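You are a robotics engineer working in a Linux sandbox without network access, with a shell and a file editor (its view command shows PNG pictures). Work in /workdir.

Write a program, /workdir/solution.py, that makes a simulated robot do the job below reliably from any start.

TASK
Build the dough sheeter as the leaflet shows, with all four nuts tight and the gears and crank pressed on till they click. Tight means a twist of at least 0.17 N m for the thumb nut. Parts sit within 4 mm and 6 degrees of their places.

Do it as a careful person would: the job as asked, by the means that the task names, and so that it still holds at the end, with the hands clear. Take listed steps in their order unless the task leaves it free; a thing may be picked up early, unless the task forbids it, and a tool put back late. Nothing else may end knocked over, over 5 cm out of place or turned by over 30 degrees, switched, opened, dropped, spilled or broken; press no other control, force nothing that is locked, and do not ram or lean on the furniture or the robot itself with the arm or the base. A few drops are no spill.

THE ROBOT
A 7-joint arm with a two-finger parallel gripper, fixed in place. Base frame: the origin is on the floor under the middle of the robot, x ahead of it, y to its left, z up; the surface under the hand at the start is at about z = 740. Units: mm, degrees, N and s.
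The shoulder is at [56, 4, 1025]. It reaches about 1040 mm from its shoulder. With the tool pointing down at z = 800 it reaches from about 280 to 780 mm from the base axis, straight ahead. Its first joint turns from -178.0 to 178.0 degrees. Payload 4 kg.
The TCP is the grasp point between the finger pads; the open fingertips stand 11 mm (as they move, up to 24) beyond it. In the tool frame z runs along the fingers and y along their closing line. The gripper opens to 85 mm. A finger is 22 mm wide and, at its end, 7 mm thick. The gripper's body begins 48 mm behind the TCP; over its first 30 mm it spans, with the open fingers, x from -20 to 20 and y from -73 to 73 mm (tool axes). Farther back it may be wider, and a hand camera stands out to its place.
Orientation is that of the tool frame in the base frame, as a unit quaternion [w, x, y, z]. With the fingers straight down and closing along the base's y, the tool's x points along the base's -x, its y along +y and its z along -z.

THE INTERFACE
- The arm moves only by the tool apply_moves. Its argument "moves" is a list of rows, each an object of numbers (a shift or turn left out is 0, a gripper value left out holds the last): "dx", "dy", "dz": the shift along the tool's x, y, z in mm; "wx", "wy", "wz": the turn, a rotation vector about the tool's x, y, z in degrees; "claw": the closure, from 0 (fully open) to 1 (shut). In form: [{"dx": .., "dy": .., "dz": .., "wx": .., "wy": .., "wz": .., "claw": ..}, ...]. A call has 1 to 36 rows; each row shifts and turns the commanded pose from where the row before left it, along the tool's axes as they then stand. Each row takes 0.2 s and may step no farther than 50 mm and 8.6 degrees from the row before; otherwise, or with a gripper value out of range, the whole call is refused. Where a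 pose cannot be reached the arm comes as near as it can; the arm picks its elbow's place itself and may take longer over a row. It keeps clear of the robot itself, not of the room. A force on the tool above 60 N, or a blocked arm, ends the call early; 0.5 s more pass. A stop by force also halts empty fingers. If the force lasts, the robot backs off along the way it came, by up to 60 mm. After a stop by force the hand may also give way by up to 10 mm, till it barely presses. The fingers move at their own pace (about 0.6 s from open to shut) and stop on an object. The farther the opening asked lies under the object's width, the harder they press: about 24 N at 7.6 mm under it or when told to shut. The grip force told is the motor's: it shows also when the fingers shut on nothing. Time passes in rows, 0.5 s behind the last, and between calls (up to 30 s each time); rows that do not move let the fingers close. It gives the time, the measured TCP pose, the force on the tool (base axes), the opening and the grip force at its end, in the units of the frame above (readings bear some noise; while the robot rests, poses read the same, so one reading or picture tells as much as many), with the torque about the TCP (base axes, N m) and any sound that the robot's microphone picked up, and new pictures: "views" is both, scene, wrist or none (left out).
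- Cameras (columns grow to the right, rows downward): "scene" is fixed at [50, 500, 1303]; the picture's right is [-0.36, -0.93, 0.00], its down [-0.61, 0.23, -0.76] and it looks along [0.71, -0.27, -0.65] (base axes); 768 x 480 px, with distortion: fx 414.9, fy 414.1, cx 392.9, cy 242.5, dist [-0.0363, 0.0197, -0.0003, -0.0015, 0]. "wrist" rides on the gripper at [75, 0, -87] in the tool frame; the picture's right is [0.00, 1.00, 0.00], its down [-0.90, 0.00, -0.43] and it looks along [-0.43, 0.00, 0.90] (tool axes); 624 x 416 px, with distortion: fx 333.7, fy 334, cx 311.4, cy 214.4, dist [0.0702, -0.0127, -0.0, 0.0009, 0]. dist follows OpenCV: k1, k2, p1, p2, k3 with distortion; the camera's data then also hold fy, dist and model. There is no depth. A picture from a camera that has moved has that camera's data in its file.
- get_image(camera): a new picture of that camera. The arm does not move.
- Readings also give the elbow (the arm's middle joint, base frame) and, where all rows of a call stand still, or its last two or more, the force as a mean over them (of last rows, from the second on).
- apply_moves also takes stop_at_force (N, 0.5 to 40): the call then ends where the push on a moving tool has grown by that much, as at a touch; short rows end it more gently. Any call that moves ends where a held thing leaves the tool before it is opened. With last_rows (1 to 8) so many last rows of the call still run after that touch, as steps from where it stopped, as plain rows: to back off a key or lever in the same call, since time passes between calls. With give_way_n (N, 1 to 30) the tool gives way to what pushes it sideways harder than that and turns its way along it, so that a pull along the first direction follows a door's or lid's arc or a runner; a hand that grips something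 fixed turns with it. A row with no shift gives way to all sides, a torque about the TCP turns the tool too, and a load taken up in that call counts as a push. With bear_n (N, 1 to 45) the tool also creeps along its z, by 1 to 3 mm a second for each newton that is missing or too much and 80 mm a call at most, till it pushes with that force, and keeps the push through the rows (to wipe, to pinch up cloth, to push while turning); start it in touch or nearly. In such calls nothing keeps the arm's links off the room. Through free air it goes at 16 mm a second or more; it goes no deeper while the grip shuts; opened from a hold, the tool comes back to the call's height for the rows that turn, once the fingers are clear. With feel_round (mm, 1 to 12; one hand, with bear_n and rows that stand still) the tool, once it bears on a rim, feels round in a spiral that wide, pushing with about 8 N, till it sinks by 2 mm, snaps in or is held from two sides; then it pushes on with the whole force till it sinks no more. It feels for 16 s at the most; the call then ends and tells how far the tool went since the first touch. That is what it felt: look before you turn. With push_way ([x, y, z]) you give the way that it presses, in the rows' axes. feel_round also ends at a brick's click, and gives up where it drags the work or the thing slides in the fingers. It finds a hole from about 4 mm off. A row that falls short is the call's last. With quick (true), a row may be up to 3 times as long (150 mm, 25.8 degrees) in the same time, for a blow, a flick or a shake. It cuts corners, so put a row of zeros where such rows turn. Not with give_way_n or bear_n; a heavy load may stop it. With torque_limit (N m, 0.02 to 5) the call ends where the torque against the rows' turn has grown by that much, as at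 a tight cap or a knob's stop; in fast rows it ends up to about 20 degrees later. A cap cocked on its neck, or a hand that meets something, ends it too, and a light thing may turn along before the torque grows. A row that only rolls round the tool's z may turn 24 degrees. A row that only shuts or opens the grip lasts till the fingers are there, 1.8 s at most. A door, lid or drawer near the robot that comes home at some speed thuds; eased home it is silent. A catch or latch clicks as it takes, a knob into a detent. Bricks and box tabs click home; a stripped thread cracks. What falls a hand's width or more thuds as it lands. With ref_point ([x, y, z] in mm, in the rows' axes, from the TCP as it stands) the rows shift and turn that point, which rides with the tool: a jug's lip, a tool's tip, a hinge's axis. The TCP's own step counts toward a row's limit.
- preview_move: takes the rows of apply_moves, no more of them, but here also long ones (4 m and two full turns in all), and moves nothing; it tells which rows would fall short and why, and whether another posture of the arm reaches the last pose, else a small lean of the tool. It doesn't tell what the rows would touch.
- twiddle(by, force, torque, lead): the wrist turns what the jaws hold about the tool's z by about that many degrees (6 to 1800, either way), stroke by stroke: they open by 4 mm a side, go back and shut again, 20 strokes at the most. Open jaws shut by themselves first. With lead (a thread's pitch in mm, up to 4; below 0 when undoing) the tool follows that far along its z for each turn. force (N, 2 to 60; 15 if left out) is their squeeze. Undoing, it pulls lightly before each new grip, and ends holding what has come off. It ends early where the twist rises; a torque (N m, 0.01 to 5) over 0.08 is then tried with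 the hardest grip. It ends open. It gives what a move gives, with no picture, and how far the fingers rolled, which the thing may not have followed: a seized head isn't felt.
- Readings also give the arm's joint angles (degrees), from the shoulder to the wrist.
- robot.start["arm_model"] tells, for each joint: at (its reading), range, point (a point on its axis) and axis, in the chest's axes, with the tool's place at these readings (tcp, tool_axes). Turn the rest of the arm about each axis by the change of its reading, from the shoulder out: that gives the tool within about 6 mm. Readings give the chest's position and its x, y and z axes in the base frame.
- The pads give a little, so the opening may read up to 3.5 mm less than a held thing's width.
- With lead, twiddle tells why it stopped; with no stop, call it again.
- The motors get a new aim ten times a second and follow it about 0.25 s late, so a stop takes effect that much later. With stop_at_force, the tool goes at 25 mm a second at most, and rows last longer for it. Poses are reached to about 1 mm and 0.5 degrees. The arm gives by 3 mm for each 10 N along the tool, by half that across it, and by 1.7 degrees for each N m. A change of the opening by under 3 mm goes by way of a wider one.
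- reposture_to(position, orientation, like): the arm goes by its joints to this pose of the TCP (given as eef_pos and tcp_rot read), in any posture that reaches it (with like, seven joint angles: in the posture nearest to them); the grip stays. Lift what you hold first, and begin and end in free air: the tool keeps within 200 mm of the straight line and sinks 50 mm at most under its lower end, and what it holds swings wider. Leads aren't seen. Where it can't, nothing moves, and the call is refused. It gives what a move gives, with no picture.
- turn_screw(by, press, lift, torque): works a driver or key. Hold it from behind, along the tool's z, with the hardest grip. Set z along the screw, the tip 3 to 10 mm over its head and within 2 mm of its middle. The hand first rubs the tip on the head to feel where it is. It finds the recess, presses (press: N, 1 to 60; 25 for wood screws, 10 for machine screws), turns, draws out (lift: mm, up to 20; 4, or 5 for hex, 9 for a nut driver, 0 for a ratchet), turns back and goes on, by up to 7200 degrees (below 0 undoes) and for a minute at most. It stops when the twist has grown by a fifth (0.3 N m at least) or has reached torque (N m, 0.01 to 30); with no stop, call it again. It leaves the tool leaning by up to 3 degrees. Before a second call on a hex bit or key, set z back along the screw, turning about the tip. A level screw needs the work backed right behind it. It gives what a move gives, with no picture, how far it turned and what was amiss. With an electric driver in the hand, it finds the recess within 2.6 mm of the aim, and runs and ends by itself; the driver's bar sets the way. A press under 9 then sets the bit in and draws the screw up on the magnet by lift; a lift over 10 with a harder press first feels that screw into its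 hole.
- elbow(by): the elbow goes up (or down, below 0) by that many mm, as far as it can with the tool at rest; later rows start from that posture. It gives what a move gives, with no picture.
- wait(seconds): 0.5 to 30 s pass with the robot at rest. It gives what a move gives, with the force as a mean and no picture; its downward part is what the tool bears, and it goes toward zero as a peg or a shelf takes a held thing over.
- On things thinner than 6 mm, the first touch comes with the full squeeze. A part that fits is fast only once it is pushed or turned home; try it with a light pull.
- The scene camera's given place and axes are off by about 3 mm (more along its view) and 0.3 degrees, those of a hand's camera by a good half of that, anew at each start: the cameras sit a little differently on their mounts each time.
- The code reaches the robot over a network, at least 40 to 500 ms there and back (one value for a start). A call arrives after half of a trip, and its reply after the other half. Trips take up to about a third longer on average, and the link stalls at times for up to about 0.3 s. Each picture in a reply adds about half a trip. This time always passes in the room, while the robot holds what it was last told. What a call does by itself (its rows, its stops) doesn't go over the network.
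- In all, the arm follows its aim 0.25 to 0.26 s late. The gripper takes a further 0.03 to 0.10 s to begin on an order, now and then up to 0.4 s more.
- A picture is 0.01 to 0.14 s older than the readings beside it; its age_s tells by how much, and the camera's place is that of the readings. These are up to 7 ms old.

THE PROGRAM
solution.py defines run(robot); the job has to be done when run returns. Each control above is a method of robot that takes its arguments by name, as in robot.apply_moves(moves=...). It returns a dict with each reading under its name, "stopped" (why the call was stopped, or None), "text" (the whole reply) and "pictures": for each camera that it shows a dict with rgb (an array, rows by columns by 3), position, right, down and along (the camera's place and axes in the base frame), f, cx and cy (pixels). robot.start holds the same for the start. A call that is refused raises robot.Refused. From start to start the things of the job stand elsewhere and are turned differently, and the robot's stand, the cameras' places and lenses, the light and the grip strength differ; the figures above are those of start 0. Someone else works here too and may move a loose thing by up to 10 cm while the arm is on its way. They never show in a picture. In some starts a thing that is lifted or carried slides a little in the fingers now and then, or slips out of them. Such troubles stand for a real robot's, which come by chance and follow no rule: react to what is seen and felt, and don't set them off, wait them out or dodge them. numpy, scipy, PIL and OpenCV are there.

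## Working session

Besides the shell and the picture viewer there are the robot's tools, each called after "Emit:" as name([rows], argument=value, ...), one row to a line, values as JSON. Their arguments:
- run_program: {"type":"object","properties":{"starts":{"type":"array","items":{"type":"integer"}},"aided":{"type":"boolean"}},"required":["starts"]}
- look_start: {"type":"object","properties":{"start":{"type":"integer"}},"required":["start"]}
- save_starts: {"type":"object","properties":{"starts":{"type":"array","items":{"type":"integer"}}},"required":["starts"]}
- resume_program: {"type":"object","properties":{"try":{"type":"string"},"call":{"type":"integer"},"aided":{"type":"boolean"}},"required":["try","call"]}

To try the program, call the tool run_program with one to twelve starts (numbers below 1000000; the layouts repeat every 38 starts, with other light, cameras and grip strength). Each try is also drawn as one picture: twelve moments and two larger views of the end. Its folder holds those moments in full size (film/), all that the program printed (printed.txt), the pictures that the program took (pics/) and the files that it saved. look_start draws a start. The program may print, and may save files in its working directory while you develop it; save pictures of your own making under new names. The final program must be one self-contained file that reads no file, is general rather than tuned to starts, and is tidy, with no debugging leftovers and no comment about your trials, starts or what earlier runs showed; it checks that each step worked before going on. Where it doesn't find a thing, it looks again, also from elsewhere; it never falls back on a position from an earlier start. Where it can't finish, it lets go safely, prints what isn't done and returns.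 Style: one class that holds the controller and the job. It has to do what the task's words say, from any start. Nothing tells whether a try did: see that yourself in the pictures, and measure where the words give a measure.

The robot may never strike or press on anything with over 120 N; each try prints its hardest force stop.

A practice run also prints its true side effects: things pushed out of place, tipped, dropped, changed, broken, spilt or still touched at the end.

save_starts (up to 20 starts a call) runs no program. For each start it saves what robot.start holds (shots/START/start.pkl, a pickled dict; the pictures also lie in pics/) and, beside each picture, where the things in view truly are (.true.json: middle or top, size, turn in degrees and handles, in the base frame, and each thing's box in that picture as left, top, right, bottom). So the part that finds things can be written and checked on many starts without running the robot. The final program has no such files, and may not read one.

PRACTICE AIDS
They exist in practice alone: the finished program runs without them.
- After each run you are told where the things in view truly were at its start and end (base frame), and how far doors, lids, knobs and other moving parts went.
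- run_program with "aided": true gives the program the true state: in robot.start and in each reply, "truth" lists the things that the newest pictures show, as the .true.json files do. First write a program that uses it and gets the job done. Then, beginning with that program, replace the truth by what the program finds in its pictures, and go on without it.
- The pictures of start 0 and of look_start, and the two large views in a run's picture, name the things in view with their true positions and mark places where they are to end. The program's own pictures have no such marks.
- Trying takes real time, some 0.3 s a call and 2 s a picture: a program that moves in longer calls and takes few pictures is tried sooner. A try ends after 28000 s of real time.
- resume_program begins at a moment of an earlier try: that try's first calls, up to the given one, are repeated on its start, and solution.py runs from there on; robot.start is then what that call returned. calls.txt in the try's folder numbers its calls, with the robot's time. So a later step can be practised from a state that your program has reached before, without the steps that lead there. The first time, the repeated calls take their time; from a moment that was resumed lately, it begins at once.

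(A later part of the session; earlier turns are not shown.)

Emit:
run_program(starts=[2,4,13,35,12,31])

```text
start 2: the program ran to its end; ended at 626 s after 308 calls; force stops 0; side effects: sh gear1 is still touched; picture: runs/016_start2/film.png
truly, at the start (base frame, mm): sheeter base middle [481.0, -84.0, 821.0], turned 4.0 degrees; slotted cheek middle [615.0, 94.0, 800.0], turned -75.0 degrees; cap bar middle [607.0, 286.0, 748.0], turned -83.0 degrees; low bronze bearing middle [350.0, 65.0, 750.0], turned -118.0 degrees; gap block middle [725.0, 381.0, 761.0], turned -17.0 degrees; top bearing middle [674.0, -12.0, 757.0], turned -5.0 degrees; slotted cheek middle [609.0, 213.0, 800.0], turned -124.0 degrees; cap bar middle [697.0, 178.0, 748.0], turned 19.0 degrees; low bronze bearing middle [435.0, 261.0, 750.0], turned -92.0 degrees; gap block middle [511.0, 145.0, 761.0], turned 76.0 degrees; top bearing middle [460.0, 200.0, 757.0], turned 66.0 degrees; white roller middle [560.0, -388.0, 766.0], turned -180.0 degrees; steel roller middle [632.0, -395.0, 766.0], turned 180.0 degrees; feed bridge middle [395.0, -489.0, 785.0], turned -22.0 degrees; thumb nut middle [442.0, 389.0, 748.0], turned -26.0 degrees; thumb nut middle [585.0, 473.0, 748.0], turned 108.0 degrees
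truly, at the end (base frame, mm): sheeter base middle [481.0, -83.0, 821.0], turned 5.0 degrees; slotted cheek middle [396.0, -61.0, 817.0], turned 5.0 degrees; cap bar middle [513.0, 59.0, 748.0], turned 81.0 degrees; gap block middle [561.0, -47.0, 821.0], turned -175.0 degrees; top bearing middle [561.0, -45.0, 883.0], turned -175.0 degrees; slotted cheek middle [561.0, -47.0, 817.0], turned -175.0 degrees; cap bar middle [397.0, -61.0, 885.0], turned 5.0 degrees; gap block middle [396.0, -61.0, 820.0], turned 4.0 degrees; top bearing middle [396.0, -61.0, 859.0], turned 5.0 degrees; white roller middle [485.0, -54.0, 799.0], turned -85.0 degrees; steel roller middle [493.0, -57.0, 846.0], turned -79.0 degrees; feed bridge middle [395.0, -489.0, 785.0], turned -22.0 degrees; thumb nut middle [442.0, 389.0, 748.0], turned -26.0 degrees; thumb nut middle [585.0, 473.0, 748.0], turned 108.0 degrees; thumb nut middle [519.0, 399.0, 748.0], turned -91.0 degrees; thumb nut middle [333.0, 130.0, 748.0], turned 180.0 degrees
se: me.run()
          ~~~~~~^^
  File "solution.py", line 1290, in run
    self.build(step)
    ~~~~~~~~~~^^^^^^
  File "solution.py", line 1274, in build
    self.mount(step)
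    ~~~~~~~~~~^^^^^^
  File "solution.py", line 1237, in mount
    seat = self.line_up(step)
  File "solution.py", line 1168, in line_up
    seat = self.locate_seat(step, view)
  File "solution.py", line 1150, in locate_seat
    raise RuntimeError('the base is not where it was')
RuntimeError: the base is not where it was

step 17 real 924 17:the base is not where it was

start 4: the program ran to its end; ended at 316 s after 116 calls; force stops 0; side effects: sh idle is still touched; picture: runs/016_start4/film.png
truly, at the start (base frame, mm): sheeter base middle [573.0, -5.0, 821.0], turned 90.0 degrees; slotted cheek middle [584.0, 171.0, 800.0], turned -74.0 degrees; cap bar middle [670.0, 386.0, 748.0], turned 140.0 degrees; low bronze bearing middle [409.0, 132.0, 750.0], turned 4.0 degrees; gap block middle [426.0, 278.0, 761.0], turned -51.0 degrees; top bearing middle [317.0, 228.0, 757.0], turned -31.0 degrees; slotted cheek middle [484.0, 385.0, 800.0], turned -95.0 degrees; cap bar middle [420.0, 514.0, 748.0], turned -170.0 degrees; low bronze bearing middle [336.0, 52.0, 750.0], turned 169.0 degrees; gap block middle [363.0, 506.0, 761.0], turned 109.0 degrees; top bearing middle [289.0, 447.0, 757.0], turned 168.0 degrees; white roller middle [510.0, -238.0, 766.0], turned -180.0 degrees; steel roller middle [581.0, -245.0, 766.0], turned 180.0 degrees; feed bridge middle [383.0, -265.0, 785.0], turned 49.0 degrees; thumb nut middle [310.0, 325.0, 748.0], turned 176.0 degrees; thumb nut middle [507.0, 542.0, 748.0], turned 44.0 degrees
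truly, at the end (base frame, mm): sheeter base middle [573.0, -5.0, 821.0], turned 90.0 degrees; slotted cheek middle [543.0, -87.0, 817.0], turned 90.0 degrees; low bronze bearing middle [543.0, 78.0, 789.0], turned -90.0 degrees; gap block middle [426.0, 278.0, 761.0], turned -51.0 degrees; top bearing middle [317.0, 228.0, 757.0], turned -31.0 degrees; slotted cheek middle [544.0, 78.0, 817.0], turned -90.0 degrees; cap bar middle [420.0, 514.0, 748.0], turned -170.0 degrees; low bronze bearing middle [543.0, -88.0, 789.0], turned 90.0 degrees; gap block middle [363.0, 506.0, 761.0], turned 109.0 degrees; top bearing middle [289.0, 447.0, 757.0], turned 168.0 degrees; white roller middle [543.0, 2.0, 837.0], turned -176.0 degrees; steel roller middle [581.0, -245.0, 766.0], turned 180.0 degrees; feed bridge middle [383.0, -265.0, 785.0], turned 49.0 degrees; thumb nut middle [310.0, 325.0, 748.0], turned 176.0 degrees; thumb nut middle [507.0, 542.0, 748.0], turned 44.0 degrees; thumb nut middle [478.0, 459.0, 748.0], turned 126.0 degrees
se: me.run()
          ~~~~~~^^
  File "solution.py", line 1290, in run
    self.build(step)
    ~~~~~~~~~~^^^^^^
  File "solution.py", line 1274, in build
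    self.mount(step)
    ~~~~~~~~~~^^^^^^
  File "solution.py", line 1237, in mount
    seat = self.line_up(step)
  File "solution.py", line 1168, in line_up
    seat = self.locate_seat(step, view)
  File "solution.py", line 1150, in locate_seat
    raise RuntimeError('the base is not where it was')
RuntimeError: the base is not where it was

step 4 real 447 4:the base is not where it was

start 13: the program ran to its end; ended at 725 s after 316 calls; force stops 0; side effects: sh gear1 is still touched; picture: runs/016_start13/film.png
truly, at the start (base frame, mm): sheeter base middle [429.0, 216.0, 821.0], turned 39.0 degrees; slotted cheek middle [409.0, 389.0, 800.0], turned -27.0 degrees; cap bar middle [312.0, 376.0, 748.0], turned -56.0 degrees; low bronze bearing middle [598.0, 349.0, 750.0], turned 17.0 degrees; gap block middle [442.0, 674.0, 761.0], turned -21.0 degrees; top bearing middle [122.0, 431.0, 757.0], turned -77.0 degrees; slotted cheek middle [310.0, 459.0, 800.0], turned -41.0 degrees; cap bar middle [151.0, 623.0, 748.0], turned 47.0 degrees; low bronze bearing middle [526.0, 394.0, 750.0], turned 177.0 degrees; gap block middle [119.0, 575.0, 761.0], turned 164.0 degrees; top bearing middle [258.0, 274.0, 757.0], turned 27.0 degrees; white roller middle [741.0, 51.0, 766.0], turned -135.0 degrees; steel roller middle [796.0, 97.0, 766.0], turned -135.0 degrees; feed bridge middle [676.0, -93.0, 785.0], turned -33.0 degrees; thumb nut middle [367.0, 571.0, 748.0], turned 30.0 degrees; thumb nut middle [191.0, 327.0, 748.0], turned -180.0 degrees
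truly, at the end (base frame, mm): sheeter base middle [424.0, 217.0, 821.0], turned 42.0 degrees; slotted cheek middle [343.0, 183.0, 817.0], turned 42.0 degrees; cap bar middle [344.0, 183.0, 885.0], turned -138.0 degrees; gap block middle [466.0, 294.0, 821.0], turned -138.0 degrees; top bearing middle [464.0, 296.0, 881.0], turned -139.0 degrees; slotted cheek middle [466.0, 294.0, 817.0], turned -138.0 degrees; cap bar middle [450.0, 204.0, 766.0], turned -40.0 degrees; gap block middle [343.0, 183.0, 820.0], turned 43.0 degrees; top bearing middle [343.0, 183.0, 859.0], turned -138.0 degrees; white roller middle [410.0, 242.0, 799.0], turned -48.0 degrees; steel roller middle [413.0, 251.0, 846.0], turned -33.0 degrees; feed bridge middle [676.0, -93.0, 785.0], turned -33.0 degrees; thumb nut middle [367.0, 571.0, 748.0], turned 30.0 degrees; thumb nut middle [191.0, 327.0, 748.0], turned -180.0 degrees; thumb nut middle [259.0, 490.0, 748.0], turned -63.0 degrees; thumb nut middle [236.0, 390.0, 748.0], turned 151.0 degrees
se: me.run()
          ~~~~~~^^
  File "solution.py", line 1290, in run
    self.build(step)
    ~~~~~~~~~~^^^^^^
  File "solution.py", line 1274, in build
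    self.mount(step)
    ~~~~~~~~~~^^^^^^
  File "solution.py", line 1237, in mount
    seat = self.line_up(step)
  File "solution.py", line 1168, in line_up
    seat = self.locate_seat(step, view)
  File "solution.py", line 1150, in locate_seat
    raise RuntimeError('the base is not where it was')
RuntimeError: the base is not where it was

step 17 real 990 17:the base is not where it was

start 35: the program ran to its end; ended at 632 s after 308 calls; force stops 0; side effects: none; picture: runs/016_start35/film.png
truly, at the start (base frame, mm): sheeter base middle [537.0, 132.0, 821.0], turned -41.0 degrees; slotted cheek middle [523.0, 326.0, 800.0], turned -56.0 degrees; cap bar middle [649.0, 286.0, 748.0], turned -28.0 degrees; low bronze bearing middle [203.0, 292.0, 750.0], turned 114.0 degrees; gap block middle [377.0, 585.0, 761.0], turned 21.0 degrees; top bearing middle [343.0, 263.0, 757.0], turned 30.0 degrees; slotted cheek middle [409.0, 314.0, 800.0], turned -21.0 degrees; cap bar middle [323.0, 413.0, 748.0], turned -92.0 degrees; low bronze bearing middle [384.0, 89.0, 750.0], turned 175.0 degrees; gap block middle [424.0, 524.0, 761.0], turned 58.0 degrees; top bearing middle [252.0, 233.0, 757.0], turned -164.0 degrees; white roller middle [812.0, -20.0, 766.0], turned -135.0 degrees; steel roller middle [867.0, 26.0, 766.0], turned -135.0 degrees; feed bridge middle [754.0, -137.0, 785.0], turned -99.0 degrees; thumb nut middle [271.0, 547.0, 748.0], turned 1.0 degrees; thumb nut middle [483.0, 464.0, 748.0], turned -107.0 degrees
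truly, at the end (base frame, mm): sheeter base middle [537.0, 132.0, 821.0], turned -41.0 degrees; slotted cheek middle [494.0, 208.0, 817.0], turned 139.0 degrees; cap bar middle [494.0, 209.0, 885.0], turned -42.0 degrees; low bronze bearing middle [493.0, 209.0, 789.0], turned 139.0 degrees; gap block middle [616.0, 99.0, 820.0], turned -42.0 degrees; top bearing middle [493.0, 209.0, 859.0], turned -41.0 degrees; slotted cheek middle [616.0, 99.0, 817.0], turned -42.0 degrees; cap bar middle [617.0, 100.0, 885.0], turned -41.0 degrees; low bronze bearing middle [616.0, 99.0, 789.0], turned 139.0 degrees; gap block middle [493.0, 209.0, 820.0], turned 139.0 degrees; top bearing middle [616.0, 100.0, 859.0], turned 138.0 degrees; white roller middle [559.0, 149.0, 799.0], turned -132.0 degrees; steel roller middle [566.0, 144.0, 842.0], turned -132.0 degrees; feed bridge middle [754.0, -137.0, 785.0], turned -99.0 degrees; thumb nut middle [271.0, 547.0, 748.0], turned 1.0 degrees; thumb nut middle [483.0, 464.0, 748.0], turned -107.0 degrees
Traceback (most recent call last):
  File "solution.py", line 1348, in run
    else: me.run()
          ~~~~~~^^
  File "solution.py", line 1290, in run
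    self.build(step)
    ~~~~~~~~~~^^^^^^
  File "solution.py", line 1281, in build
    raise RuntimeError(f'the {step.name} could not be mounted')
RuntimeError: the white gear could not be mounted

step 16 real 885 2:the fingers missed the bronze bearing; 2:the bronze bearing is not where it was; 16:no free way

start 12: the program ran to its end; ended at 793 s after 359 calls; force stops 0; side effects: none; picture: runs/016_start12/film.png
truly, at the start (base frame, mm): sheeter base middle [347.0, 21.0, 821.0], turned -68.0 degrees; slotted cheek middle [575.0, 196.0, 800.0], turned -81.0 degrees; cap bar middle [396.0, 561.0, 748.0], turned -39.0 degrees; low bronze bearing middle [530.0, 46.0, 750.0], turned -83.0 degrees; gap block middle [288.0, 200.0, 761.0], turned 41.0 degrees; top bearing middle [604.0, 79.0, 757.0], turned -88.0 degrees; slotted cheek middle [423.0, 204.0, 800.0], turned -61.0 degrees; cap bar middle [471.0, 303.0, 748.0], turned -161.0 degrees; low bronze bearing middle [288.0, 428.0, 750.0], turned 2.0 degrees; gap block middle [272.0, 275.0, 761.0], turned -131.0 degrees; top bearing middle [532.0, 370.0, 757.0], turned -16.0 degrees; white roller middle [460.0, -288.0, 766.0], turned -180.0 degrees; steel roller middle [531.0, -295.0, 766.0], turned 180.0 degrees; feed bridge middle [365.0, -430.0, 785.0], turned -71.0 degrees; thumb nut middle [443.0, 391.0, 748.0], turned -148.0 degrees; thumb nut middle [684.0, 425.0, 748.0], turned -108.0 degrees
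truly, at the end (base frame, mm): sheeter base middle [344.0, 41.0, 821.0], turned -64.0 degrees; slotted cheek middle [406.0, -21.0, 817.0], turned 117.0 degrees; cap bar middle [406.0, -21.0, 885.0], turned -64.0 degrees; low bronze bearing middle [333.0, 127.0, 789.0], turned -64.0 degrees; gap block middle [333.0, 127.0, 820.0], turned -64.0 degrees; top bearing middle [333.0, 127.0, 859.0], turned -64.0 degrees; slotted cheek middle [333.0, 127.0, 817.0], turned 116.0 degrees; cap bar middle [334.0, 126.0, 885.0], turned 116.0 degrees; top bearing middle [406.0, -20.0, 859.0], turned -64.0 degrees; white roller middle [373.0, 46.0, 799.0], turned 26.0 degrees; steel roller middle [377.0, 39.0, 842.0], turned -154.0 degrees; feed bridge middle [365.0, -430.0, 785.0], turned -71.0 degrees; thumb nut middle [443.0, 391.0, 748.0], turned -148.0 degrees; thumb nut middle [684.0, 425.0, 748.0], turned -108.0 degrees; thumb nut middle [232.0, 216.0, 748.0], turned -13.0 degrees; thumb nut middle [286.0, 524.0, 748.0], turned -8.0 degrees
Traceback (most recent call last):
  File "solution.py", line 1348, in run
    else: me.run()
          ~~~~~~^^
  File "solution.py", line 1290, in run
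    self.build(step)
    ~~~~~~~~~~^^^^^^
  File "solution.py", line 1269, in build
    self.search()
    ~~~~~~~~~~~^^
  File "solution.py", line 975, in search
    point = np.r_[self.last_seen[:2], TABLE]
                  ^^^^^^^^^^^^^^
AttributeError: 'Sheeter' object has no attribute 'last_seen'

step 18 real 1242 18:no free way

start 31: the program ran to its end; ended at 549 s after 262 calls; force stops 0; side effects: none; picture: runs/016_start31/film.png
truly, at the start (base frame, mm): sheeter base middle [494.0, 225.0, 821.0], turned -132.0 degrees; slotted cheek middle [384.0, 406.0, 800.0], turned -39.0 degrees; cap bar middle [436.0, 648.0, 748.0], turned 50.0 degrees; low bronze bearing middle [153.0, 618.0, 750.0], turned -59.0 degrees; gap block middle [345.0, 753.0, 761.0], turned 96.0 degrees; top bearing middle [598.0, 407.0, 757.0], turned -33.0 degrees; slotted cheek middle [358.0, 510.0, 800.0], turned -32.0 degrees; cap bar middle [467.0, 498.0, 748.0], turned -103.0 degrees; low bronze bearing middle [228.0, 476.0, 750.0], turned -97.0 degrees; gap block middle [379.0, 313.0, 761.0], turned -4.0 degrees; top bearing middle [355.0, 135.0, 757.0], turned 145.0 degrees; white roller middle [741.0, 51.0, 766.0], turned -135.0 degrees; steel roller middle [796.0, 97.0, 766.0], turned -135.0 degrees; feed bridge middle [666.0, -69.0, 785.0], turned 147.0 degrees; thumb nut middle [229.0, 398.0, 748.0], turned -149.0 degrees; thumb nut middle [303.0, 202.0, 748.0], turned 151.0 degrees
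truly, at the end (base frame, mm): sheeter base middle [494.0, 225.0, 821.0], turned -132.0 degrees; slotted cheek middle [570.0, 268.0, 817.0], turned 49.0 degrees; cap bar middle [436.0, 648.0, 748.0], turned 50.0 degrees; low bronze bearing middle [461.0, 144.0, 789.0], turned -131.0 degrees; gap block middle [570.0, 268.0, 820.0], turned 49.0 degrees; top bearing middle [570.0, 268.0, 859.0], turned -131.0 degrees; slotted cheek middle [461.0, 144.0, 817.0], turned -131.0 degrees; cap bar middle [570.0, 268.0, 885.0], turned -131.0 degrees; gap block middle [462.0, 144.0, 820.0], turned -131.0 degrees; top bearing middle [462.0, 144.0, 859.0], turned 48.0 degrees; white roller middle [511.0, 201.0, 799.0], turned 139.0 degrees; steel roller middle [506.0, 194.0, 842.0], turned 139.0 degrees; feed bridge middle [666.0, -69.0, 785.0], turned 147.0 degrees; thumb nut middle [229.0, 398.0, 748.0], turned -149.0 degrees; thumb nut middle [303.0, 202.0, 748.0], turned 151.0 degrees; thumb nut middle [350.0, 614.0, 748.0], turned 31.0 degrees
Traceback (most recent call last):
  File "solution.py", line 1348, in run
    else: me.run()
          ~~~~~~^^
  File "solution.py", line 1290, in run
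    self.build(step)
    ~~~~~~~~~~^^^^^^
  File "solution.py", line 1281, in build
    raise RuntimeError(f'the {step.name} could not be mounted')
RuntimeError: the cap bar could not be mounted

step 11 real 744 5:the fingers missed the gap block; 5:the gap block is not where it was; 11:no grip on the cap bar; 11:no grip on the cap bar; 11:no grip on the cap bar; 11:no grip on the cap bar; 11:no grip on the cap bar
```

```bash
cd /workdir && for s in 2 12; do echo == $s; awk '/STEP 16/{f=1} f' runs/016_start$s/log.txt | sed 's/  */ /g' | cut -c1-230 | head -64 | grep -v Traceback; done
```

```text
== 2
[264 532s 763r] STEP 16 white gear
[265 541s 773r] mv 18 w85 [ 386.5 -243.3 874.5] e [ 0.8 -1.2 0. ] 0.4 F [0.2, 0.1, -1.2] M [0.02, 0.02, 0.0] w 85.1 q [31, 105, -27, 58, -34] 
[266 541s 775r] again white gear [-0.5 -0.23] -0.11 found 0.61 0.61 of 176
[266 541s 775r] grasp white gear [-41.28 422.78 60.94 8.7 4.93 -60.46] opening 64.6 [ 2.93 0. 16.64]
[267 543s 777r] mv 5 w65 [ 388.1 -233.5 817.7] e [ 0.9 -0.8 -0.7] 0.3 F [0.1, 0.4, 0.5] M [0.04, -0.01, 0.02] w 64.5 q [28, 109, -32, 49, -31] 
[268 545s 779r] mv 8 stop=10 [ 389.9 -227.2 780.6] e [ 1.3 -1. -0.3] 0.3 F [0.3, -0.3, 0.0] M [-0.01, 0.01, 0.0] w 64.5 q [25, 111, -36, 44, -28] 
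[269 547s 781r] mv 1 w0 [ 389.8 -227.2 781.1] e [ 1.2 -1. 0.2] 0.3 F [0.4, -0.3, 0.3] M [0.0, 0.03, -0.02] w 47.2 q [25, 111, -36, 44, -28] 
[270 548s 782r] mv 4 [ 389.6 -227.1 826.6] e [ 1. -0.9 0.7] 0.3 F [-0.1, 0.4, -0.7] M [-0.01, -0.02, -0.02] w 47.2 q [28, 109, -32, 50, -32] 
[271 556s 795r] mv 33 [634.7 -43.6 815.5] e [ 0.4 0.9 -0.2] 0.1 F [-1.5, 0.3, -1.2] M [-0.01, -0.03, -0.03] w 47.2 q [8, 61, -5, 73, 11] 
[272 556s 797r] in hand [-1.13 0.36 0.04] [ 0.04 -0. -0.22] found 0.44 of 155
[272 556s 797r] in hand [-2.67 0.39 2.1 ] [ 0.37 0.7 -0.84] found 0.51 of 159
[272 556s 797r] base [-1.13 -0.66] 0.27 found 0.61 of 164
[272 556s 797r] host white roller [0.03 0.27 0.08] [-0. 0. 0.] found 0.44 of 44
[273 558s 799r] mv 4 [607.7 -45.7 815.5] e [ 0.4 0.1 -0.2] 0.4 F [0.1, -0.5, 0.7] M [-0.01, 0.04, 0.01] w 47.2 q [8, 69, -4, 69, 12] 
[274 560s 802r] mv 7 stop=7 [597.5 -46.8 815.1] e [ 0.2 -0.3 -0.6] 0.3 F [-1.2, 0.1, -0.3] M [0.01, 0.0, 0.02] w 47.2 q [8, 72, -4, 68, 12] 
[274 560s 802r] entered -6.830244906175713
[275 563s 808r] mv 9 stop=7 [586.9 -47.1 815.9] e [2.3 0.4 0.2] 0.3 F [4.1, 0.7, -2.2] M [0.01, -0.06, -0.18] w 47.2 q [8, 75, -4, 66, 12] heard: snap
[275 563s 808r] seated -1.8213669025750203 [-1.82 0.13 0.22]
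[276 564s 813r] mv 10 stop=5 [586.8 -47.1 816.4] e [12.1 1.1 0.7] 0.4 F [2.0, -0.5, -0.2] M [0.03, 0.19, -0.06] w 47.2 q [8, 75, -4, 65, 12] stopped in row 4: FORCE; 
[276 564s 813r] pressed -1.8884166648788
[277 566s 817r] mv 10 stop=9 [586.8 -47.4 816.2] e [10. 0.4 -0.2] 0.1 F [1.2, 1.2, -1.0] M [0.0, 0.11, -0.02] w 47.2 q [8, 75, -4, 66, 12] stopped in row 7: FORCE; 
[277 566s 817r] pressed -1.9102877239054756
[278 568s 823r] mv 10 stop=13 [586.7 -47. 816.3] e [9.9 1.1 0.1] 0.2 F [1.9, -0.9, -1.1] M [-0.03, 0.19, -0.03] w 47.2 q [8, 75, -4, 65, 12] stopped in row 9: FORCE; 
[278 568s 823r] pressed -1.94799188570938
[279 571s 832r] mv 10 stop=17 [586.7 -47.6 816.4] e [10. 0.1 0.1] 0.3 F [1.9, 0.0, -2.4] M [0.04, -0.08, 0.0] w 47.2 q [8, 75, -4, 65, 12] stopped in row 10: FORCE; 
[279 571s 832r] pressed -2.0237827618868693
[281 573s 836r] mv 1 w56 [586.4 -47.4 816.3] e [-0.3 0.2 -0.1] 0.7 F [-0.3, -0.1, -0.1] M [0.0, 0.02, 0.0] w 55.6 q [8, 74, -4, 66, 13] 
[282 575s 838r] mv 7 [602.5 -46.1 908.8] e [-0.1 0.4 -1.3] 0.7 F [0.3, -0.6, 0.3] M [0.01, -0.03, -0.02] w 55.6 q [8, 64, -4, 81, 12] 
[283 576s 838r] mv 1 w85 [602.8 -46. 909.4] e [ 0.2 0.5 -0.7] 0.7 F [-0.3, 0.7, 0.4] M [0.0, 0.01, -0.02] w 85.2 q [8, 64, -4, 81, 12] 
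[284 576s 840r] press 1.6477118022404802 [ 3.65 702.71 42.7 -17.68 30.2 5.03]
[285 579s 844r] mv 14 w0 [635.3 -51.6 812.7] e [-0.7 1.2 -1.3] 0.7 F [0.9, 0.2, 0.5] M [0.0, 0.0, 0.04] w 0.3 q [13, 18, 7, 113, 11] 
[287 583s 851r] mv 15 stop=5 [612.7 -53.7 813.2] e [ 6.7 1.2 -0.8] 0.7 F [0.6, 0.5, -0.1] M [0.0, -0.02, -0.04] w 0.3 q [13, 35, 7, 103, 9] stopped in row 14: FORCE; 
[287 583s 851r] finger -1.2736306137341349
[288 584s 855r] mv 7 stop=8 [612.6 -54.4 813.8] e [11.9 0.1 0.6] 0.4 F [0.2, 1.4, 0.2] M [0.01, 0.02, 0.01] w 0.3 q [13, 36, 7, 102, 9] stopped in row 4: FORCE; 
[288 584s 855r] finger -1.4220986562453013
[289 586s 860r] mv 7 stop=11 [612.2 -54.4 814.1] e [11.6 0.8 0.3] 0.2 F [2.2, 0.2, -0.1] M [0.0, -0.02, -0.01] w 0.3 q [13, 36, 7, 102, 9] stopped in row 5: FORCE; 
[289 586s 860r] finger -1.8210578291589308
[290 588s 867r] mv 7 stop=14 [611.7 -54.4 814.2] e [11.5 0.8 0.1] 0.3 F [3.4, -0.1, -1.4] M [0.0, -0.08, 0.02] w 0.3 q [13, 37, 7, 102, 9] stopped in row 6: FORCE; 
[290 588s 867r] finger -2.3198171833486394
[291 590s 872r] mv 7 stop=18 [611.5 -54.2 815.2] e [11.8 1. 1. ] 1.0 F [4.0, 0.6, -0.7] M [-0.02, -0.05, 0.02] w 0.3 q [13, 39, 7, 100, 9] stopped in row 7: FORCE; 
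[291 590s 872r] finger -2.5051548199670655
[292 592s 877r] mv 7 stop=22 [610.4 -54. 816.6] e [10.9 1. 1.4] 1.9 F [22.9, -0.5, -0.2] M [-0.03, -0.36, 0.11] w 0.3 q [13, 44, 8, 96, 8] 
[292 592s 877r] finger -3.5882109836888287
[294 594s 882r] mv 4 [623.6 -54.9 811.4] e [-12.4 -2.1 -2.6] 1.9 F [-0.7, 0.1, 0.1] M [0.05, -0.03, -0.02] w 0.3 q [13, 22, 7, 112, 10] 
[295 596s 886r] mv 6 [615.6 -28.4 888.8] e [3.6 2.1 1. ] 0.7 F [7.9, 0.9, -1.7] M [0.03, 0.0, 0.04] w 0.3 q [13, 23, 7, 117, 10] 
[296 598s 891r] mv 1 w85 [616.2 -28.3 888.7] e [ 0.6 0.1 -0.1] 0.2 F [0.2, -0.6, -0.9] M [-0.02, -0.02, -0.03] w 85.1 q [13, 23, 7, 118, 10] heard: thud
[297 598s 893r] base [-0.42 1.55] 0.66 found 0.43 of 1009
[297 598s 893r] check white gear [-1.31 -0.27 -0.41] [ 1.67 -0.32 -0.68] found 0.64 of 166
[297 598s 893r] STEP 17 black gear
[298 603s 900r] mv 25 w85 [606. -29.1 912.2] e [ 96.4 206.2 41.6] 68.6 F [0.8, 0.2, 0.0] M [-0.03, -0.03, 0.0] w 85.1 q [25, 26, -2, 118, 14] out of reach, approached as far as the arm can: row 3 (row 3: joint 6 at its end (1 is a
[299 604s 901r] mv 8 [596.9 -31. 942.8] e [ 42.5 3.2 -137.2] 0.8 F [-0.4, 0.6, 0.3] M [0.02, -0.03, 0.01] w 85.1 q [18, 30, 4, 117, 13] out of reach, approached as far as the arm can: row 3 (row 3: joint 6 at its end (1 is at the 
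[300 607s 903r] reposture [6.4, 18.9, 1.3, 74.3, -0.3, 86.9, 3.5]
[301 612s 906r] mv 22 w85 [ 508.5 -235.7 869. ] e [-1.1 -0.4 -1.6] 0.2 F [-0.1, -0.4, -0.8] M [-0.01, 0.02, 0.0] w 85.1 q [16, 78, -15, 70, -13] 
[302 612s 907r] again black gear [-0.19 -0.11] 1.01 found 0.53 0.53 of 176
[302 612s 907r] grasp black gear [-29.28 541.59 57. 3.96 9.18 -23.3 ] opening 64.6 [ 2.24 0. 12.7 ]
[303 614s 909r] mv 5 w65 [ 503.8 -227.3 817. ] e [-0.3 0.6 -1.4] 0.3 F [0.1, -0.4, 0.7] M [-0.05, -0.01, 0.03] w 64.3 q [15, 83, -16, 62, -11] 
[304 616s 911r] mv 9 stop=10 [ 499.7 -221.8 776.3] e [ 0.1 0.3 -0.7] 0.3 F [0.2, -1.1, 0.2] M [0.02, 0.01, 0.01] w 64.3 q [14, 86, -17, 57, -10] 
[305 618s 912r] mv 1 w0 [ 499.7 -221.9 776.4] e [ 0.1 0.2 -0.6] 0.2 F [1.1, 0.1, -0.1] M [-0.01, 0.02, -0.02] w 48.0 q [14, 86, -17, 57, -10] 
[306 619s 915r] mv 4 [ 499.7 -222. 820.7] e [ 0.1 0.1 -1.3] 0.3 F [0.1, -0.3, -0.7] M [0.0, -0.05, 0.0] w 48.0 q [15, 85, -16, 62, -12] 
[307 625s 922r] mv 25 [632.3 -38.6 853. ] e [-0.4 -0.6 -0.6] 0.3 F [0.4, 0.6, -0.9] M [0.0, -0.01, -0.01] w 48.0 q [8, 62, 9, 75, -2] 
[308 625s 924r] in hand [-0.42 0.58 0.07] [0.01 0.01 0.08] found 0.37 of 164
[308 625s 924r] in hand [-1.92 0.51 2.2 ] [0.24 0.31 0.23] found 0.46 of 165
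[308 625s 924r] base [-0.79 -1.33] 0.79 found 0.35 of 231
[308 625s 924r] base [-1.72 -1.9 ] 1.16 found 0.35 of 232
== 12
[260 589s 824r] STEP 16 white gear
[261 599s 833r] mv 25 w85 [ 255.1 -158.5 874.6] e [1.6 1. 0.1] 0.4 F [0.0, 0.0, 0.1] M [0.02, 0.04, 0.03] w 84.7 q [-14, 128, -3, 44, -35] 
[262 599s 834r] again white gear [-0.57 0.46] -0.07 found 0.65 0.65 of 176
[262 599s 834r] grasp white gear [-44.78 278.16 60.74 6.16 7.88 -38.01] opening 64.6 [ 2.93 0. 16.64]
[263 601s 836r] mv 5 w65 [ 252.6 -149.5 819. ] e [ 1. -0.2 0.6] 0.4 F [-0.4, 0.4, 0.7] M [0.0, 0.01, -0.01] w 64.0 q [-13, 134, -2, 31, -37] 
[264 603s 837r] mv 8 stop=10 [ 252. -142.7 782.2] e [1.2 0. 1.3] 0.5 F [0.0, -0.6, 0.5] M [-0.06, 0.01, 0.02] w 64.0 q [-12, 137, -2, 22, -38] 
[265 605s 839r] mv 1 w0 [ 252.2 -142.9 782.2] e [ 1.4 -0.2 1.3] 0.5 F [0.7, -0.7, 0.2] M [0.01, 0.01, -0.01] w 47.3 q [-12, 137, -2, 22, -38] 
[266 607s 841r] mv 4 [ 252.5 -143.2 827.8] e [ 1.7 -0.5 1.9] 0.5 F [-0.7, -0.4, 0.0] M [0.0, 0.01, 0.01] w 47.3 q [-13, 134, -3, 32, -37] 
[267 612s 849r] mv 22 [ 431.7 -110.7 816.1] e [-0.1 0.7 -0.7] 0.4 F [-0.7, 0.1, -0.6] M [0.05, -0.03, -0.02] w 47.3 q [-19, 109, 5, 43, -53] 
[268 612s 851r] in hand [-0.39 -0.48 0.04] [ 0.02 0.03 -0.08] found 0.53 of 158
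[268 612s 851r] in hand [-1.13 -0.46 1.07] [0.62 1.37 0.08] found 0.58 of 160
[268 612s 851r] base [-0.72 0.65] 0.15 found 0.57 of 175
[268 612s 851r] host white roller [-0.08 -0.24 0.16] [0. 0. 0.01] found 0.47 of 43
[269 615s 854r] mv 4 [420.9 -86.2 816. ] e [ 0.1 -0.1 -1. ] 0.3 F [0.1, -0.3, -0.6] M [0.02, 0.02, -0.02] w 47.3 q [-19, 112, 5, 41, -55] 
[270 616s 855r] mv 1 [420.8 -85.4 815.9] e [-0. 0.7 -1.1] 0.2 F [0.1, 0.5, 0.0] M [-0.01, 0.03, 0.03] w 47.3 q [-19, 112, 5, 41, -55] 
[271 617s 857r] mv 1 [420.6 -87.2 817. ] e [-0.2 -1.1 0. ] 0.3 F [-0.5, -0.3, -0.3] M [-0.01, -0.03, -0.04] w 47.3 q [-20, 112, 4, 42, -54] 
[272 618s 858r] mv 1 [420.7 -85.5 817.1] e [-0.1 0.6 0.1] 0.3 F [-0.4, 0.4, -0.8] M [0.0, 0.02, 0.03] w 47.3 q [-20, 112, 4, 42, -54] 
[273 620s 863r] mv 7 stop=7 [417. -77. 817.3] e [-0.1 -0.2 0.3] 0.3 F [-0.2, 0.4, -1.9] M [0.01, -0.01, 0.01] w 47.3 q [-20, 113, 4, 41, -55] 
[273 620s 863r] entered -6.9721843963823815
[274 623s 870r] mv 9 stop=7 [413.5 -67.3 817.8] e [ 1.1 -2.1 0.8] 0.2 F [2.4, -5.7, -2.0] M [-0.11, -0.05, 0.01] w 47.3 q [-20, 115, 4, 40, -57] heard: snap
[274 623s 870r] seated -1.6460268267594638 [-1.65 0.24 0.83]
[275 625s 874r] mv 11 stop=5 [413.5 -67.2 817.3] e [ 3.7 -9.2 -0.5] 0.0 F [0.8, -1.1, -1.0] M [0.03, 0.02, 0.06] w 47.3 q [-19, 115, 4, 40, -56] stopped in row 6: FORCE; 
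[275 625s 874r] pressed -1.7396156734710024
[276 627s 879r] mv 11 stop=9 [413.5 -67.2 817.6] e [ 3.7 -9.3 0.3] 0.4 F [0.4, -1.9, -1.3] M [0.02, 0.01, 0.02] w 47.3 q [-19, 115, 4, 40, -57] stopped in row 7: FORCE; 
[276 627s 879r] pressed -1.7089907610085224
[277 630s 885r] mv 11 stop=13 [412.8 -67.4 817.3] e [ 3. -9.5 -0.3] 0.6 F [1.6, -0.4, -1.2] M [0.03, 0.02, -0.1] w 47.3 q [-19, 115, 4, 39, -57] stopped in row 11: FORCE; 
[277 630s 885r] pressed -1.7314284320350162
[278 633s 895r] mv 11 stop=17 [413.5 -66.6 818. ] e [ 4.4 -8.5 0.7] 0.5 F [5.9, -15.9, -4.2] M [-0.14, -0.06, 0.03] w 47.3 q [-19, 115, 4, 39, -57] 
[278 633s 895r] pressed -2.078841647116009
[280 635s 901r] mv 1 w56 [413.4 -66.2 818.4] e [-0.1 0.4 0.4] 0.2 F [-0.7, 0.0, 0.3] M [0.01, -0.02, 0.01] w 56.2 q [-18, 115, 4, 39, -57] 
[281 637s 908r] mv 7 [415. -73.2 912. ] e [-4. 7.6 0.2] 1.2 F [0.1, 0.1, 0.1] M [0.01, -0.03, 0.0] w 56.2 q [-20, 107, 0, 57, -54] 
[282 638s 909r] mv 1 w85 [415.1 -72.9 911.8] e [ 0.1 0.3 -0.2] 0.0 F [0.6, 0.3, -0.2] M [-0.01, 0.0, -0.02] w 85.0 q [-20, 107, 0, 57, -54] 
[283 638s 910r] press 0.09662420550315844 [-35.87 546.77 -19.61 26.74 42.24 -32.33]
[284 644s 916r] mv 21 w0 [ 424.3 -120.8 806.4] e [ 1. 0. -0.] 0.4 F [0.4, -0.1, 0.4] M [0.03, -0.01, 0.0] w 0.2 q [-20, 80, -10, 83, -32] 
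[286 648s 923r] mv 15 stop=5 [414.7 -98.6 806.6] e [ 2.5 -5.6 0.2] 0.5 F [-0.4, -0.2, 0.4] M [0.01, 0.04, 0.01] w 0.2 q [-21, 85, -11, 79, -32] stopped in row 15: FORCE; 
[286 648s 923r] finger -1.8145322052425974
[287 650s 928r] mv 6 stop=8 [414.5 -98.6 806.7] e [ 4.3 -11.1 0.1] 0.3 F [0.1, -1.1, 0.6] M [0.01, 0.0, 0.0] w 0.2 q [-20, 85, -11, 79, -32] stopped in row 5: FORCE; 
[287 650s 928r] finger -1.8887792802654222
[288 652s 934r] mv 6 stop=11 [415.1 -98.4 806.3] e [ 5.1 -10.9 -0.4] 0.3 F [0.6, -0.9, 1.0] M [0.01, -0.01, -0.03] w 0.2 q [-20, 85, -11, 79, -32] stopped in row 6: FORCE; 
[288 652s 934r] finger -1.851757921250068
[289 654s 943r] mv 6 stop=14 [414.9 -98.4 806.6] e [ 4.3 -11.1 0.3] 0.1 F [1.0, 0.1, 1.0] M [-0.01, 0.01, 0.03] w 0.2 q [-20, 86, -12, 78, -32] stopped in row 6: FORCE; 
[289 654s 943r] finger -1.9259646344966075
[290 656s 951r] mv 6 stop=18 [414.8 -98.4 807.1] e [ 4.4 -11.1 0.5] 0.1 F [0.8, -1.0, 1.3] M [-0.01, 0.02, 0.03] w 0.2 q [-20, 86, -12, 78, -32] stopped in row 6: FORCE; 
[290 656s 951r] finger -1.9629973580113198
[291 658s 959r] mv 6 stop=22 [414.3 -97.8 806.6] e [ 4. -10.5 -0.5] 0.7 F [6.6, -15.7, 0.4] M [-0.15, -0.06, 0.01] w 0.2 q [-20, 86, -12, 78, -32] 
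[291 658s 959r] finger -2.7058654577245465
[293 661s 966r] mv 4 [ 419. -109.4 805.7] e [-4.3 11.4 -0.7] 1.1 F [0.2, 0.4, 0.8] M [-0.01, 0.03, -0.04] w 0.2 q [-19, 81, -11, 82, -32] 
[294 663s 967r] mv 7 [ 447.1 -177.2 864. ] e [ 0.1 0.5 -1.5] 0.0 F [-0.1, -0.5, 0.2] M [0.0, -0.03, -0.03] w 0.2 q [-18, 64, -11, 100, -33] 
[295 664s 969r] mv 1 w85 [ 447. -177.1 864.3] e [ 0. 0.6 -1.2] 0.0 F [0.6, 0.9, -0.4] M [0.03, 0.01, -0.01] w 84.7 q [-18, 64, -11, 100, -33] 
[296 664s 971r] base [0.64 2.12] -0.16 found 0.59 of 827
[296 664s 971r] check white gear [-0.2 -0.09 0.51] [-0.01 -1.43 1.07] found 0.79 of 167
[296 664s 971r] STEP 17 black gear
[297 672s 980r] mv 18 w85 [ 251.2 -227.5 870.5] e [ 0.6 0.3 -0.1] 0.2 F [1.0, 0.3, -0.6] M [0.03, 0.04, 0.0] w 84.7 q [-19, 119, 8, 50, -11] 
[298 672s 981r] again black gear [-0.35 0.25] -0.25 found 0.58 0.58 of 176
[298 672s 981r] grasp black gear [-50.42 333.7 56.8 0.42 9.99 -2.39] opening 64.6 [ 2.24 0. 12.7 ]
[299 675s 983r] mv 5 w65 [ 245.5 -220.7 818. ] e [ 0.9 -0.4 -0.4] 0.2 F [0.5, 0.9, 0.7] M [0.0, -0.02, -0.03] w 64.1 q [-16, 124, 11, 39, -14] 
[300 677s 985r] mv 9 stop=10 [ 240.5 -214.3 776.6] e [ 0.3 0.2 -0.4] 0.3 F [0.4, -0.3, 0.1] M [0.01, 0.03, -0.02] w 64.1 q [-13, 127, 13, 30, -16] 
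[301 679s 987r] mv 1 w0 [ 240.6 -214.4 776.9] e [ 0.4 0.1 -0.1] 0.2 F [-0.1, -0.2, -0.2] M [0.01, -0.05, -0.02] w 48.1 q [-13, 127, 13, 30, -16] 
[302 681s 989r] mv 4 [ 240.4 -215.4 822.3] e [ 0.2 -0.9 0.3] 0.2 F [-0.5, -0.3, -0.6] M [0.02, 0.0, 0.0] w 48.1 q [-16, 125, 10, 39, -13] 
[303 686s 996r] mv 21 [ 429.6 -110.3 853.7] e [ 0.6 0.6 -0.4] 0.1 F [0.1, 0.5, 0.2] M [0.01, -0.02, -0.02] w 48.1 q [-25, 118, -11, 34, -30] 
[304 686s 997r] in hand [-0.73 -0.21 0.01] [ 0.03 0.02 -0.18] found 0.32 of 168
[304 686s 997r] in hand [-1.63 -0.25 1.5 ] [ 1.2 2.06 -0.43] found 0.45 of 168
[304 686s 998r] base [-0.36 0.47] 0.28 found 0.58 of 226
[304 686s 998r] host steel roller [ 0.01 -0.42 -0. ] [0. 0. 0.03] found 0.47 of 26
```

```bash
cd /workdir && for s in 12; do echo == $s; awk '/host steel roller/{f=1} f' runs/016_start$s/log.txt | sed 's/  */ /g' | cut -c1-200 | head -50 | grep -v -E "Traceback|finger|pressed"; done; grep -h -o "heard: [a-z ,]*" runs/01[56]_start*/log.txt | sort | uniq -c; echo == 35; awk '/STEP 16/{f=1} f' runs/016_start35/log.txt | sed 's/  */ /g' | cut -c1-200 | head -20; echo == 4;  awk '/STEP 4/{f=1} f' runs/016_start4/log.txt | sed 's/  */ /g' | cut -c1-200 | head -24
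```

```text
== 12
[304 686s 998r] host steel roller [ 0.01 -0.42 -0. ] [0. 0. 0.03] found 0.47 of 26
[305 688s 1000r] mv 3 [ 425.6 -101.2 855.2] e [ 1. -0.6 0.1] 0.2 F [0.1, 0.0, -0.6] M [-0.01, -0.01, -0.02] w 48.1 q [-25, 117, -11, 37, -31] 
[306 689s 1002r] mv 1 [ 425.3 -100.2 854.7] e [ 0.7 0.4 -0.4] 0.2 F [0.3, -0.7, -1.1] M [-0.02, -0.02, -0.04] w 48.1 q [-25, 117, -11, 37, -31] 
[307 690s 1003r] mv 1 [ 424. -101. 854.9] e [-0.6 -0.4 -0.2] 0.4 F [0.7, -0.1, 0.2] M [-0.02, 0.01, 0.02] w 48.1 q [-25, 116, -11, 38, -31] 
[308 691s 1004r] mv 1 [ 424.1 -100.6 854.7] e [-0.5 -0. -0.4] 0.5 F [0.0, 0.0, -0.5] M [0.05, -0.01, 0.03] w 48.1 q [-25, 117, -11, 37, -31] 
[309 693s 1009r] mv 7 stop=7 [420.6 -91.1 854.4] e [-0.2 0.2 -0.7] 0.4 F [0.3, -0.9, -2.1] M [-0.02, -0.01, -0.03] w 48.1 q [-25, 118, -11, 36, -32] 
[309 693s 1009r] entered -7.22102766186001
[310 695s 1014r] mv 4 stop=10 [413.7 -72.5 854.8] e [ 0.1 0.9 -0.3] 0.5 F [0.5, -1.1, -0.9] M [-0.01, -0.04, 0.01] w 48.1 q [-26, 121, -12, 34, -33] 
[311 697s 1020r] mv 6 stop=7 [411.3 -67.5 854.9] e [ 0.9 -1.9 -0.2] 0.7 F [2.7, -5.3, -3.8] M [-0.28, -0.09, -0.02] w 48.1 q [-26, 122, -12, 33, -33] heard: snap
[311 697s 1020r] seated -0.9618234117451123 [-0.96 -0.16 -0.26]
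[312 699s 1027r] mv 11 stop=5 [411.5 -67.5 854.5] e [ 4.8 -11.2 -0.6] 0.8 F [0.1, -0.7, -2.3] M [-0.09, -0.09, -0.01] w 48.1 q [-26, 122, -12, 33, -33] stopped in row 6: FORCE; 
[313 701s 1033r] mv 11 stop=9 [412. -67.7 854.7] e [ 4.2 -9.5 0.2] 0.6 F [-0.7, -1.0, -2.1] M [-0.09, -0.04, 0.03] w 48.1 q [-26, 122, -13, 34, -33] stopped in row 8: FORCE; 
[314 704s 1043r] mv 11 stop=13 [412. -67.2 855.5] e [ 3.7 -8.8 0.8] 0.9 F [4.1, -12.8, -2.6] M [-0.19, -0.07, 0.21] w 47.8 q [-26, 122, -13, 33, -33] 
[315 707s 1053r] mv 11 stop=17 [410.5 -62.6 856.4] e [ 2.2 -4.7 0.9] 1.0 F [8.7, -20.6, -4.8] M [-0.39, -0.14, 0.02] w 48.3 q [-26, 124, -13, 31, -34] 
[317 710s 1062r] mv 1 w56 [410.5 -62.8 856.6] e [ 0. -0.2 0.2] 0.2 F [0.5, -0.6, 0.1] M [0.06, 0.02, 0.0] w 55.5 q [-26, 124, -13, 31, -34] 
[318 712s 1066r] mv 7 [391.1 -75.8 945.1] e [-4.1 11.1 -1.9] 2.0 F [0.5, 0.0, -0.4] M [0.02, -0.03, 0.03] w 56.1 q [-26, 116, -16, 52, -30] 
[319 713s 1066r] mv 1 w85 [391.1 -75.7 945. ] e [ 0. 0.1 -0.1] 0.0 F [-0.2, 0.2, 0.1] M [0.0, 0.0, 0.02] w 84.8 q [-26, 116, -16, 52, -30] 
[320 713s 1068r] press 1.295263059843343 [-24.33 591.99 22.05 12. 48.53 55.75]
[321 720s 1072r] mv 24 w0 [ 420.2 -118.3 847.9] e [-1.2 -0.6 -0.2] 0.4 F [0.5, 0.2, -0.4] M [-0.04, -0.02, -0.01] w 0.1 q [-40, 68, 14, 102, 36] 
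[323 724s 1079r] mv 15 stop=5 [410.4 -90.8 848.5] e [ 0.1 -0.9 0.4] 0.5 F [0.0, -3.9, -0.8] M [-0.06, -0.02, 0.01] w 0.1 q [-41, 74, 12, 98, 34] 
[324 726s 1085r] mv 6 stop=8 [410.4 -90.7 848.7] e [ 4.5 -12. 0.6] 0.7 F [0.6, -2.8, -0.7] M [-0.06, -0.02, -0.01] w 0.1 q [-41, 74, 12, 97, 34] stopped in row 4: FORCE; 
[325 727s 1093r] mv 6 stop=11 [410.4 -90.8 848.2] e [ 4.5 -11.2 -0.5] 0.2 F [1.2, -2.7, 0.7] M [-0.01, -0.03, -0.07] w 0.1 q [-41, 74, 12, 97, 34] stopped in row 5: FORCE; 
[326 729s 1100r] mv 6 stop=14 [410.2 -90.5 848.5] e [ 4.3 -10.8 0.3] 0.5 F [-0.3, -3.5, 0.3] M [-0.04, -0.02, -0.02] w 0.1 q [-41, 74, 12, 97, 34] stopped in row 6: FORCE; 
[327 731s 1106r] mv 6 stop=18 [409. -90.2 848.5] e [ 3.3 -10.8 0. ] 0.4 F [8.2, -20.0, 1.1] M [-0.17, -0.05, -0.04] w 0.1 q [-40, 75, 12, 96, 34] 
[328 734s 1117r] mv 6 stop=22 [406.1 -81.6 848.7] e [ 1.6 -2.5 0.2] 0.5 F [9.4, -24.4, -0.7] M [-0.17, -0.08, 0.02] w 0.1 q [-41, 77, 12, 95, 33] 
[330 736s 1125r] mv 5 [ 417.2 -103.3 846.3] e [-4.2 14.4 -1.8] 1.8 F [0.8, -0.1, -0.4] M [-0.03, 0.0, -0.01] w 0.1 q [-40, 70, 13, 101, 37] 
[331 738s 1127r] mv 7 [ 469.7 -144.5 901.7] e [-5.7 4.8 -3.9] 0.2 F [-0.4, -0.6, 0.4] M [0.02, 0.02, 0.02] w 0.1 q [-24, 48, 3, 118, 47] out of reach, approached as far as the arm can: row 6 (row 6: j
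[332 740s 1129r] mv 1 w85 [ 469.7 -144.5 901.2] e [ 0. 0. -0.5] 0.4 F [0.8, 0.5, 0.2] M [-0.01, -0.01, 0.02] w 85.2 q [-24, 48, 3, 117, 46] 
[333 740s 1131r] base [-1.66 1.49] -0.25 found 0.19 of 1192
[333 740s 1132r] base [-5.69 10.16] -0.06 found 0.53 of 1204
[333 740s 1132r] check black gear [-2.78 -0.31 -1.01] [ 0.73 1.05 -1.07] found 0.54 of 166
[333 740s 1132r] STEP 18 crank
[334 744s 1137r] mv 32 w85 [ 469.7 -144.9 906.3] e [73.4 59. 43.5] 140.7 F [-0.1, 0.2, 0.1] M [-0.01, 0.02, -0.04] w 85.2 q [-24, 48, 3, 117, 46] out of reach, approached as far as the arm can: row 2 
[335 745s 1138r] mv 8 [ 469.9 -145.8 912.2] e [ 0.2 -0.9 -167.8] 0.6 F [-0.3, 0.3, -0.6] M [-0.03, 0.0, 0.01] w 85.2 q [-24, 48, 3, 118, 47] out of reach, approached as far as the arm can: row 2 (row 
[336 748s 1141r] reposture [-26.9, 19.0, -0.5, 74.2, 0.2, 87.0, 58.7]
[337 755s 1147r] mv 31 w85 [ 397.1 -205.3 863.2] e [ 0.8 -1.4 0.4] 0.3 F [0.3, -0.1, -0.1] M [0.03, 0.02, 0.0] w 85.2 q [19, 112, -12, 43, -61] 
[338 755s 1148r] again crank [-1.08 0.73] 0.31 found 0.57 0.57 of 195
[338 755s 1148r] grasp crank [-31.17 391.86 52.3 -0. -0. -72.84] opening 37 [29. 58. 17.5]
[339 757s 1150r] mv 5 w37 [ 396.4 -202.9 793.3] e [ 1. -0. -0.] 0.1 F [0.4, -0.2, 0.0] M [0.01, 0.03, 0.0] w 37.5 q [15, 116, -16, 32, -57] 
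[340 760s 1152r] mv 6 stop=10 [ 396.8 -203.3 767.6] e [ 1.4 -0.4 -0.2] 0.1 F [0.2, 0.2, 0.1] M [0.0, 0.01, -0.02] w 37.5 q [14, 117, -18, 27, -55] 
      6 heard: snap
      2 heard: thud
== 35
[269 550s 767r] STEP 16 white gear
[270 560s 778r] mv 27 w85 [ 562.9 -100.7 874.7] e [-0.8 -1. 0.2] 0.3 F [0.4, 0.3, 0.1] M [-0.01, -0.01, 0.01] w 85.3 q [57, 83, -48, 80, -23] 
[271 560s 780r] again white gear [-0.22 0.3 ] -0.41 found 0.62 0.62 of 176
[271 560s 780r] grasp white gear [-14.73 531.83 60.94 8.5 5.27 -58.16] opening 64.6 [ 2.93 0. 16.64]
[272 562s 782r] mv 5 w65 [559.8 -89.9 817.7] e [-0.6 0.1 -0.7] 0.2 F [0.0, 0.7, -0.6] M [0.02, 0.01, -0.02] w 64.3 q [55, 87, -52, 73, -20] 
[273 564s 784r] mv 8 stop=10 [557.7 -84.4 781.3] e [-0.7 -0.7 0.4] 0.2 F [-0.3, -0.3, -0.9] M [-0.02, 0.01, 0.01] w 64.3 q [53, 89, -54, 69, -18] 
[274 566s 786r] mv 1 w0 [558.3 -84.4 781.9] e [-0.1 -0.7 1. ] 0.3 F [0.6, -1.2, 0.3] M [-0.01, 0.0, 0.02] w 47.3 q [53, 89, -54, 69, -18] 
[275 568s 788r] mv 4 [558.6 -84.5 826.5] e [ 0.2 -0.8 0.6] 0.3 F [-0.6, -0.1, -0.3] M [0.0, 0.0, 0.04] w 47.3 q [55, 88, -51, 74, -21] 
[276 573s 794r] mv 22 [672. 50.7 817.5] e [-0.4 -0.4 1. ] 0.2 F [0.3, -0.6, -1.5] M [0.04, -0.03, 0.02] w 47.3 q [48, 55, -48, 85, -21] 
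[277 573s 796r] in hand [-1.06 0.2 0.04] [-0.02 0.02 0.12] found 0.53 of 150
[277 573s 796r] in hand [-2.03 0.08 1.38] [-0.67 1.91 -0.25] found 0.56 of 154
[277 573s 796r] base [-1.4 0.94] -0.07 found 0.62 of 170
[277 573s 796r] host white roller [ 0.48 0.32 -0.19] [-0. -0. -0.02] found 0.49 of 43
[278 576s 799r] mv 4 [652.7 68.4 817.1] e [ 0.6 -0.8 0.9] 0.3 F [0.1, 0.7, -1.6] M [0.01, 0.01, 0.01] w 47.3 q [48, 61, -47, 82, -20] 
[279 577s 800r] mv 1 [651.4 69.4 816.3] e [-0.7 0.2 0.1] 0.2 F [-0.2, 0.4, -1.3] M [-0.01, -0.02, 0.01] w 47.3 q [48, 62, -47, 82, -20] 
[280 578s 801r] mv 1 [651.5 69.1 815.6] e [-0.6 -0.1 -0.6] 0.5 F [0.4, 0.4, 0.2] M [-0.01, -0.01, 0.0] w 47.3 q [48, 60, -47, 83, -20] 
[281 578s 802r] mv 1 [652.9 69. 816.1] e [ 0.8 -0.2 -0.1] 0.4 F [0.8, 1.4, -0.7] M [0.02, 0.04, 0.0] w 47.3 q [48, 61, -47, 82, -20] 
[282 581s 806r] mv 7 stop=7 [645.1 76.3 816.2] e [0.5 0.5 0. ] 0.3 F [0.4, 0.3, -1.1] M [-0.02, -0.03, -0.04] w 47.3 q [48, 63, -47, 81, -20] 
[282 581s 806r] entered -6.862581688798482
[283 583s 811r] mv 9 stop=7 [636.4 82.5 817.3] e [ 1.2 -1.7 1.1] 0.6 F [3.3, -2.5, -1.8] M [-0.02, -0.02, 0.02] w 47.3 q [48, 66, -47, 80, -20] heard: snap
== 4
[107 288s 417r] STEP 4 white roller
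[108 296s 423r] mv 25 w85 [ 527.5 -229.5 876.6] e [-1.6 0.1 0.1] 0.3 F [-0.8, -1.6, -0.2] M [-0.01, 0.0, 0.01] w 84.9 q [24, 74, -12, 72, -55] 
[109 296s 424r] again white roller [-0.59 -0.38] -0.07 found 0.71 0.71 of 136
[109 296s 424r] grasp white roller [-24.47 555.64 62.91 -4.16 9.1 -65.44] opening 56 [-0. 0. 17.18]
[110 298s 426r] mv 5 w56 [ 517.2 -230.3 816.2] e [-0.7 -0.3 -0.2] 0.2 F [-0.4, -0.2, 0.8] M [-0.04, -0.02, 0.0] w 56.1 q [23, 80, -14, 64, -54] 
[111 301s 427r] mv 7 stop=10 [ 511.2 -230.3 782.7] e [-0.8 -0.2 -0.2] 0.2 F [0.1, -0.8, -0.6] M [-0.01, 0.02, -0.04] w 56.1 q [22, 83, -14, 59, -53] 
[112 303s 428r] mv 1 w0 [ 511.1 -230.1 782.8] e [-0.9 -0. -0.1] 0.4 F [0.6, 0.4, -0.6] M [0.22, 0.0, 0.0] w 39.7 q [22, 83, -14, 59, -54] 
[113 304s 430r] mv 4 [ 511. -229.8 828.1] e [-1. 0.3 0.2] 0.2 F [-0.3, 0.2, -3.3] M [-0.05, 0.0, 0.03] w 39.7 q [23, 81, -13, 64, -54] 
[115 315s 444r] mv 40 [542.5 -5.2 854.1] e [-0.4 0. 0.3] 0.3 F [0.0, 1.1, -2.7] M [0.02, -0.03, 0.0] w 39.7 q [-16, 95, 13, 50, 79] 
[116 315s 447r] in hand [-0.62 0.08 -0.06] [-0. 0. 0.15] found 0.68 of 93
[116 315s 447r] in hand [-0.61 0.08 -0.32] [-0.03 -0.07 0.16] found 0.68 of 93
[116 315s 447r] base [0.18 0.35] -0.14 found 0.39 of 227
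[116 315s 447r] base [0.57 0.46] -0.24 found 0.39 of 237
[116 315s 447r] TROUBLE the base is not where it was
[116 315s 447r] Traceback (most recent call last): | File "solution.py", line 1348, in run | else: me.run() | ~~~~~~^^ | File "solution.py", line 1290, in run | self.build(step) | ~~~~~~~~~~^^^^^^ | F
```

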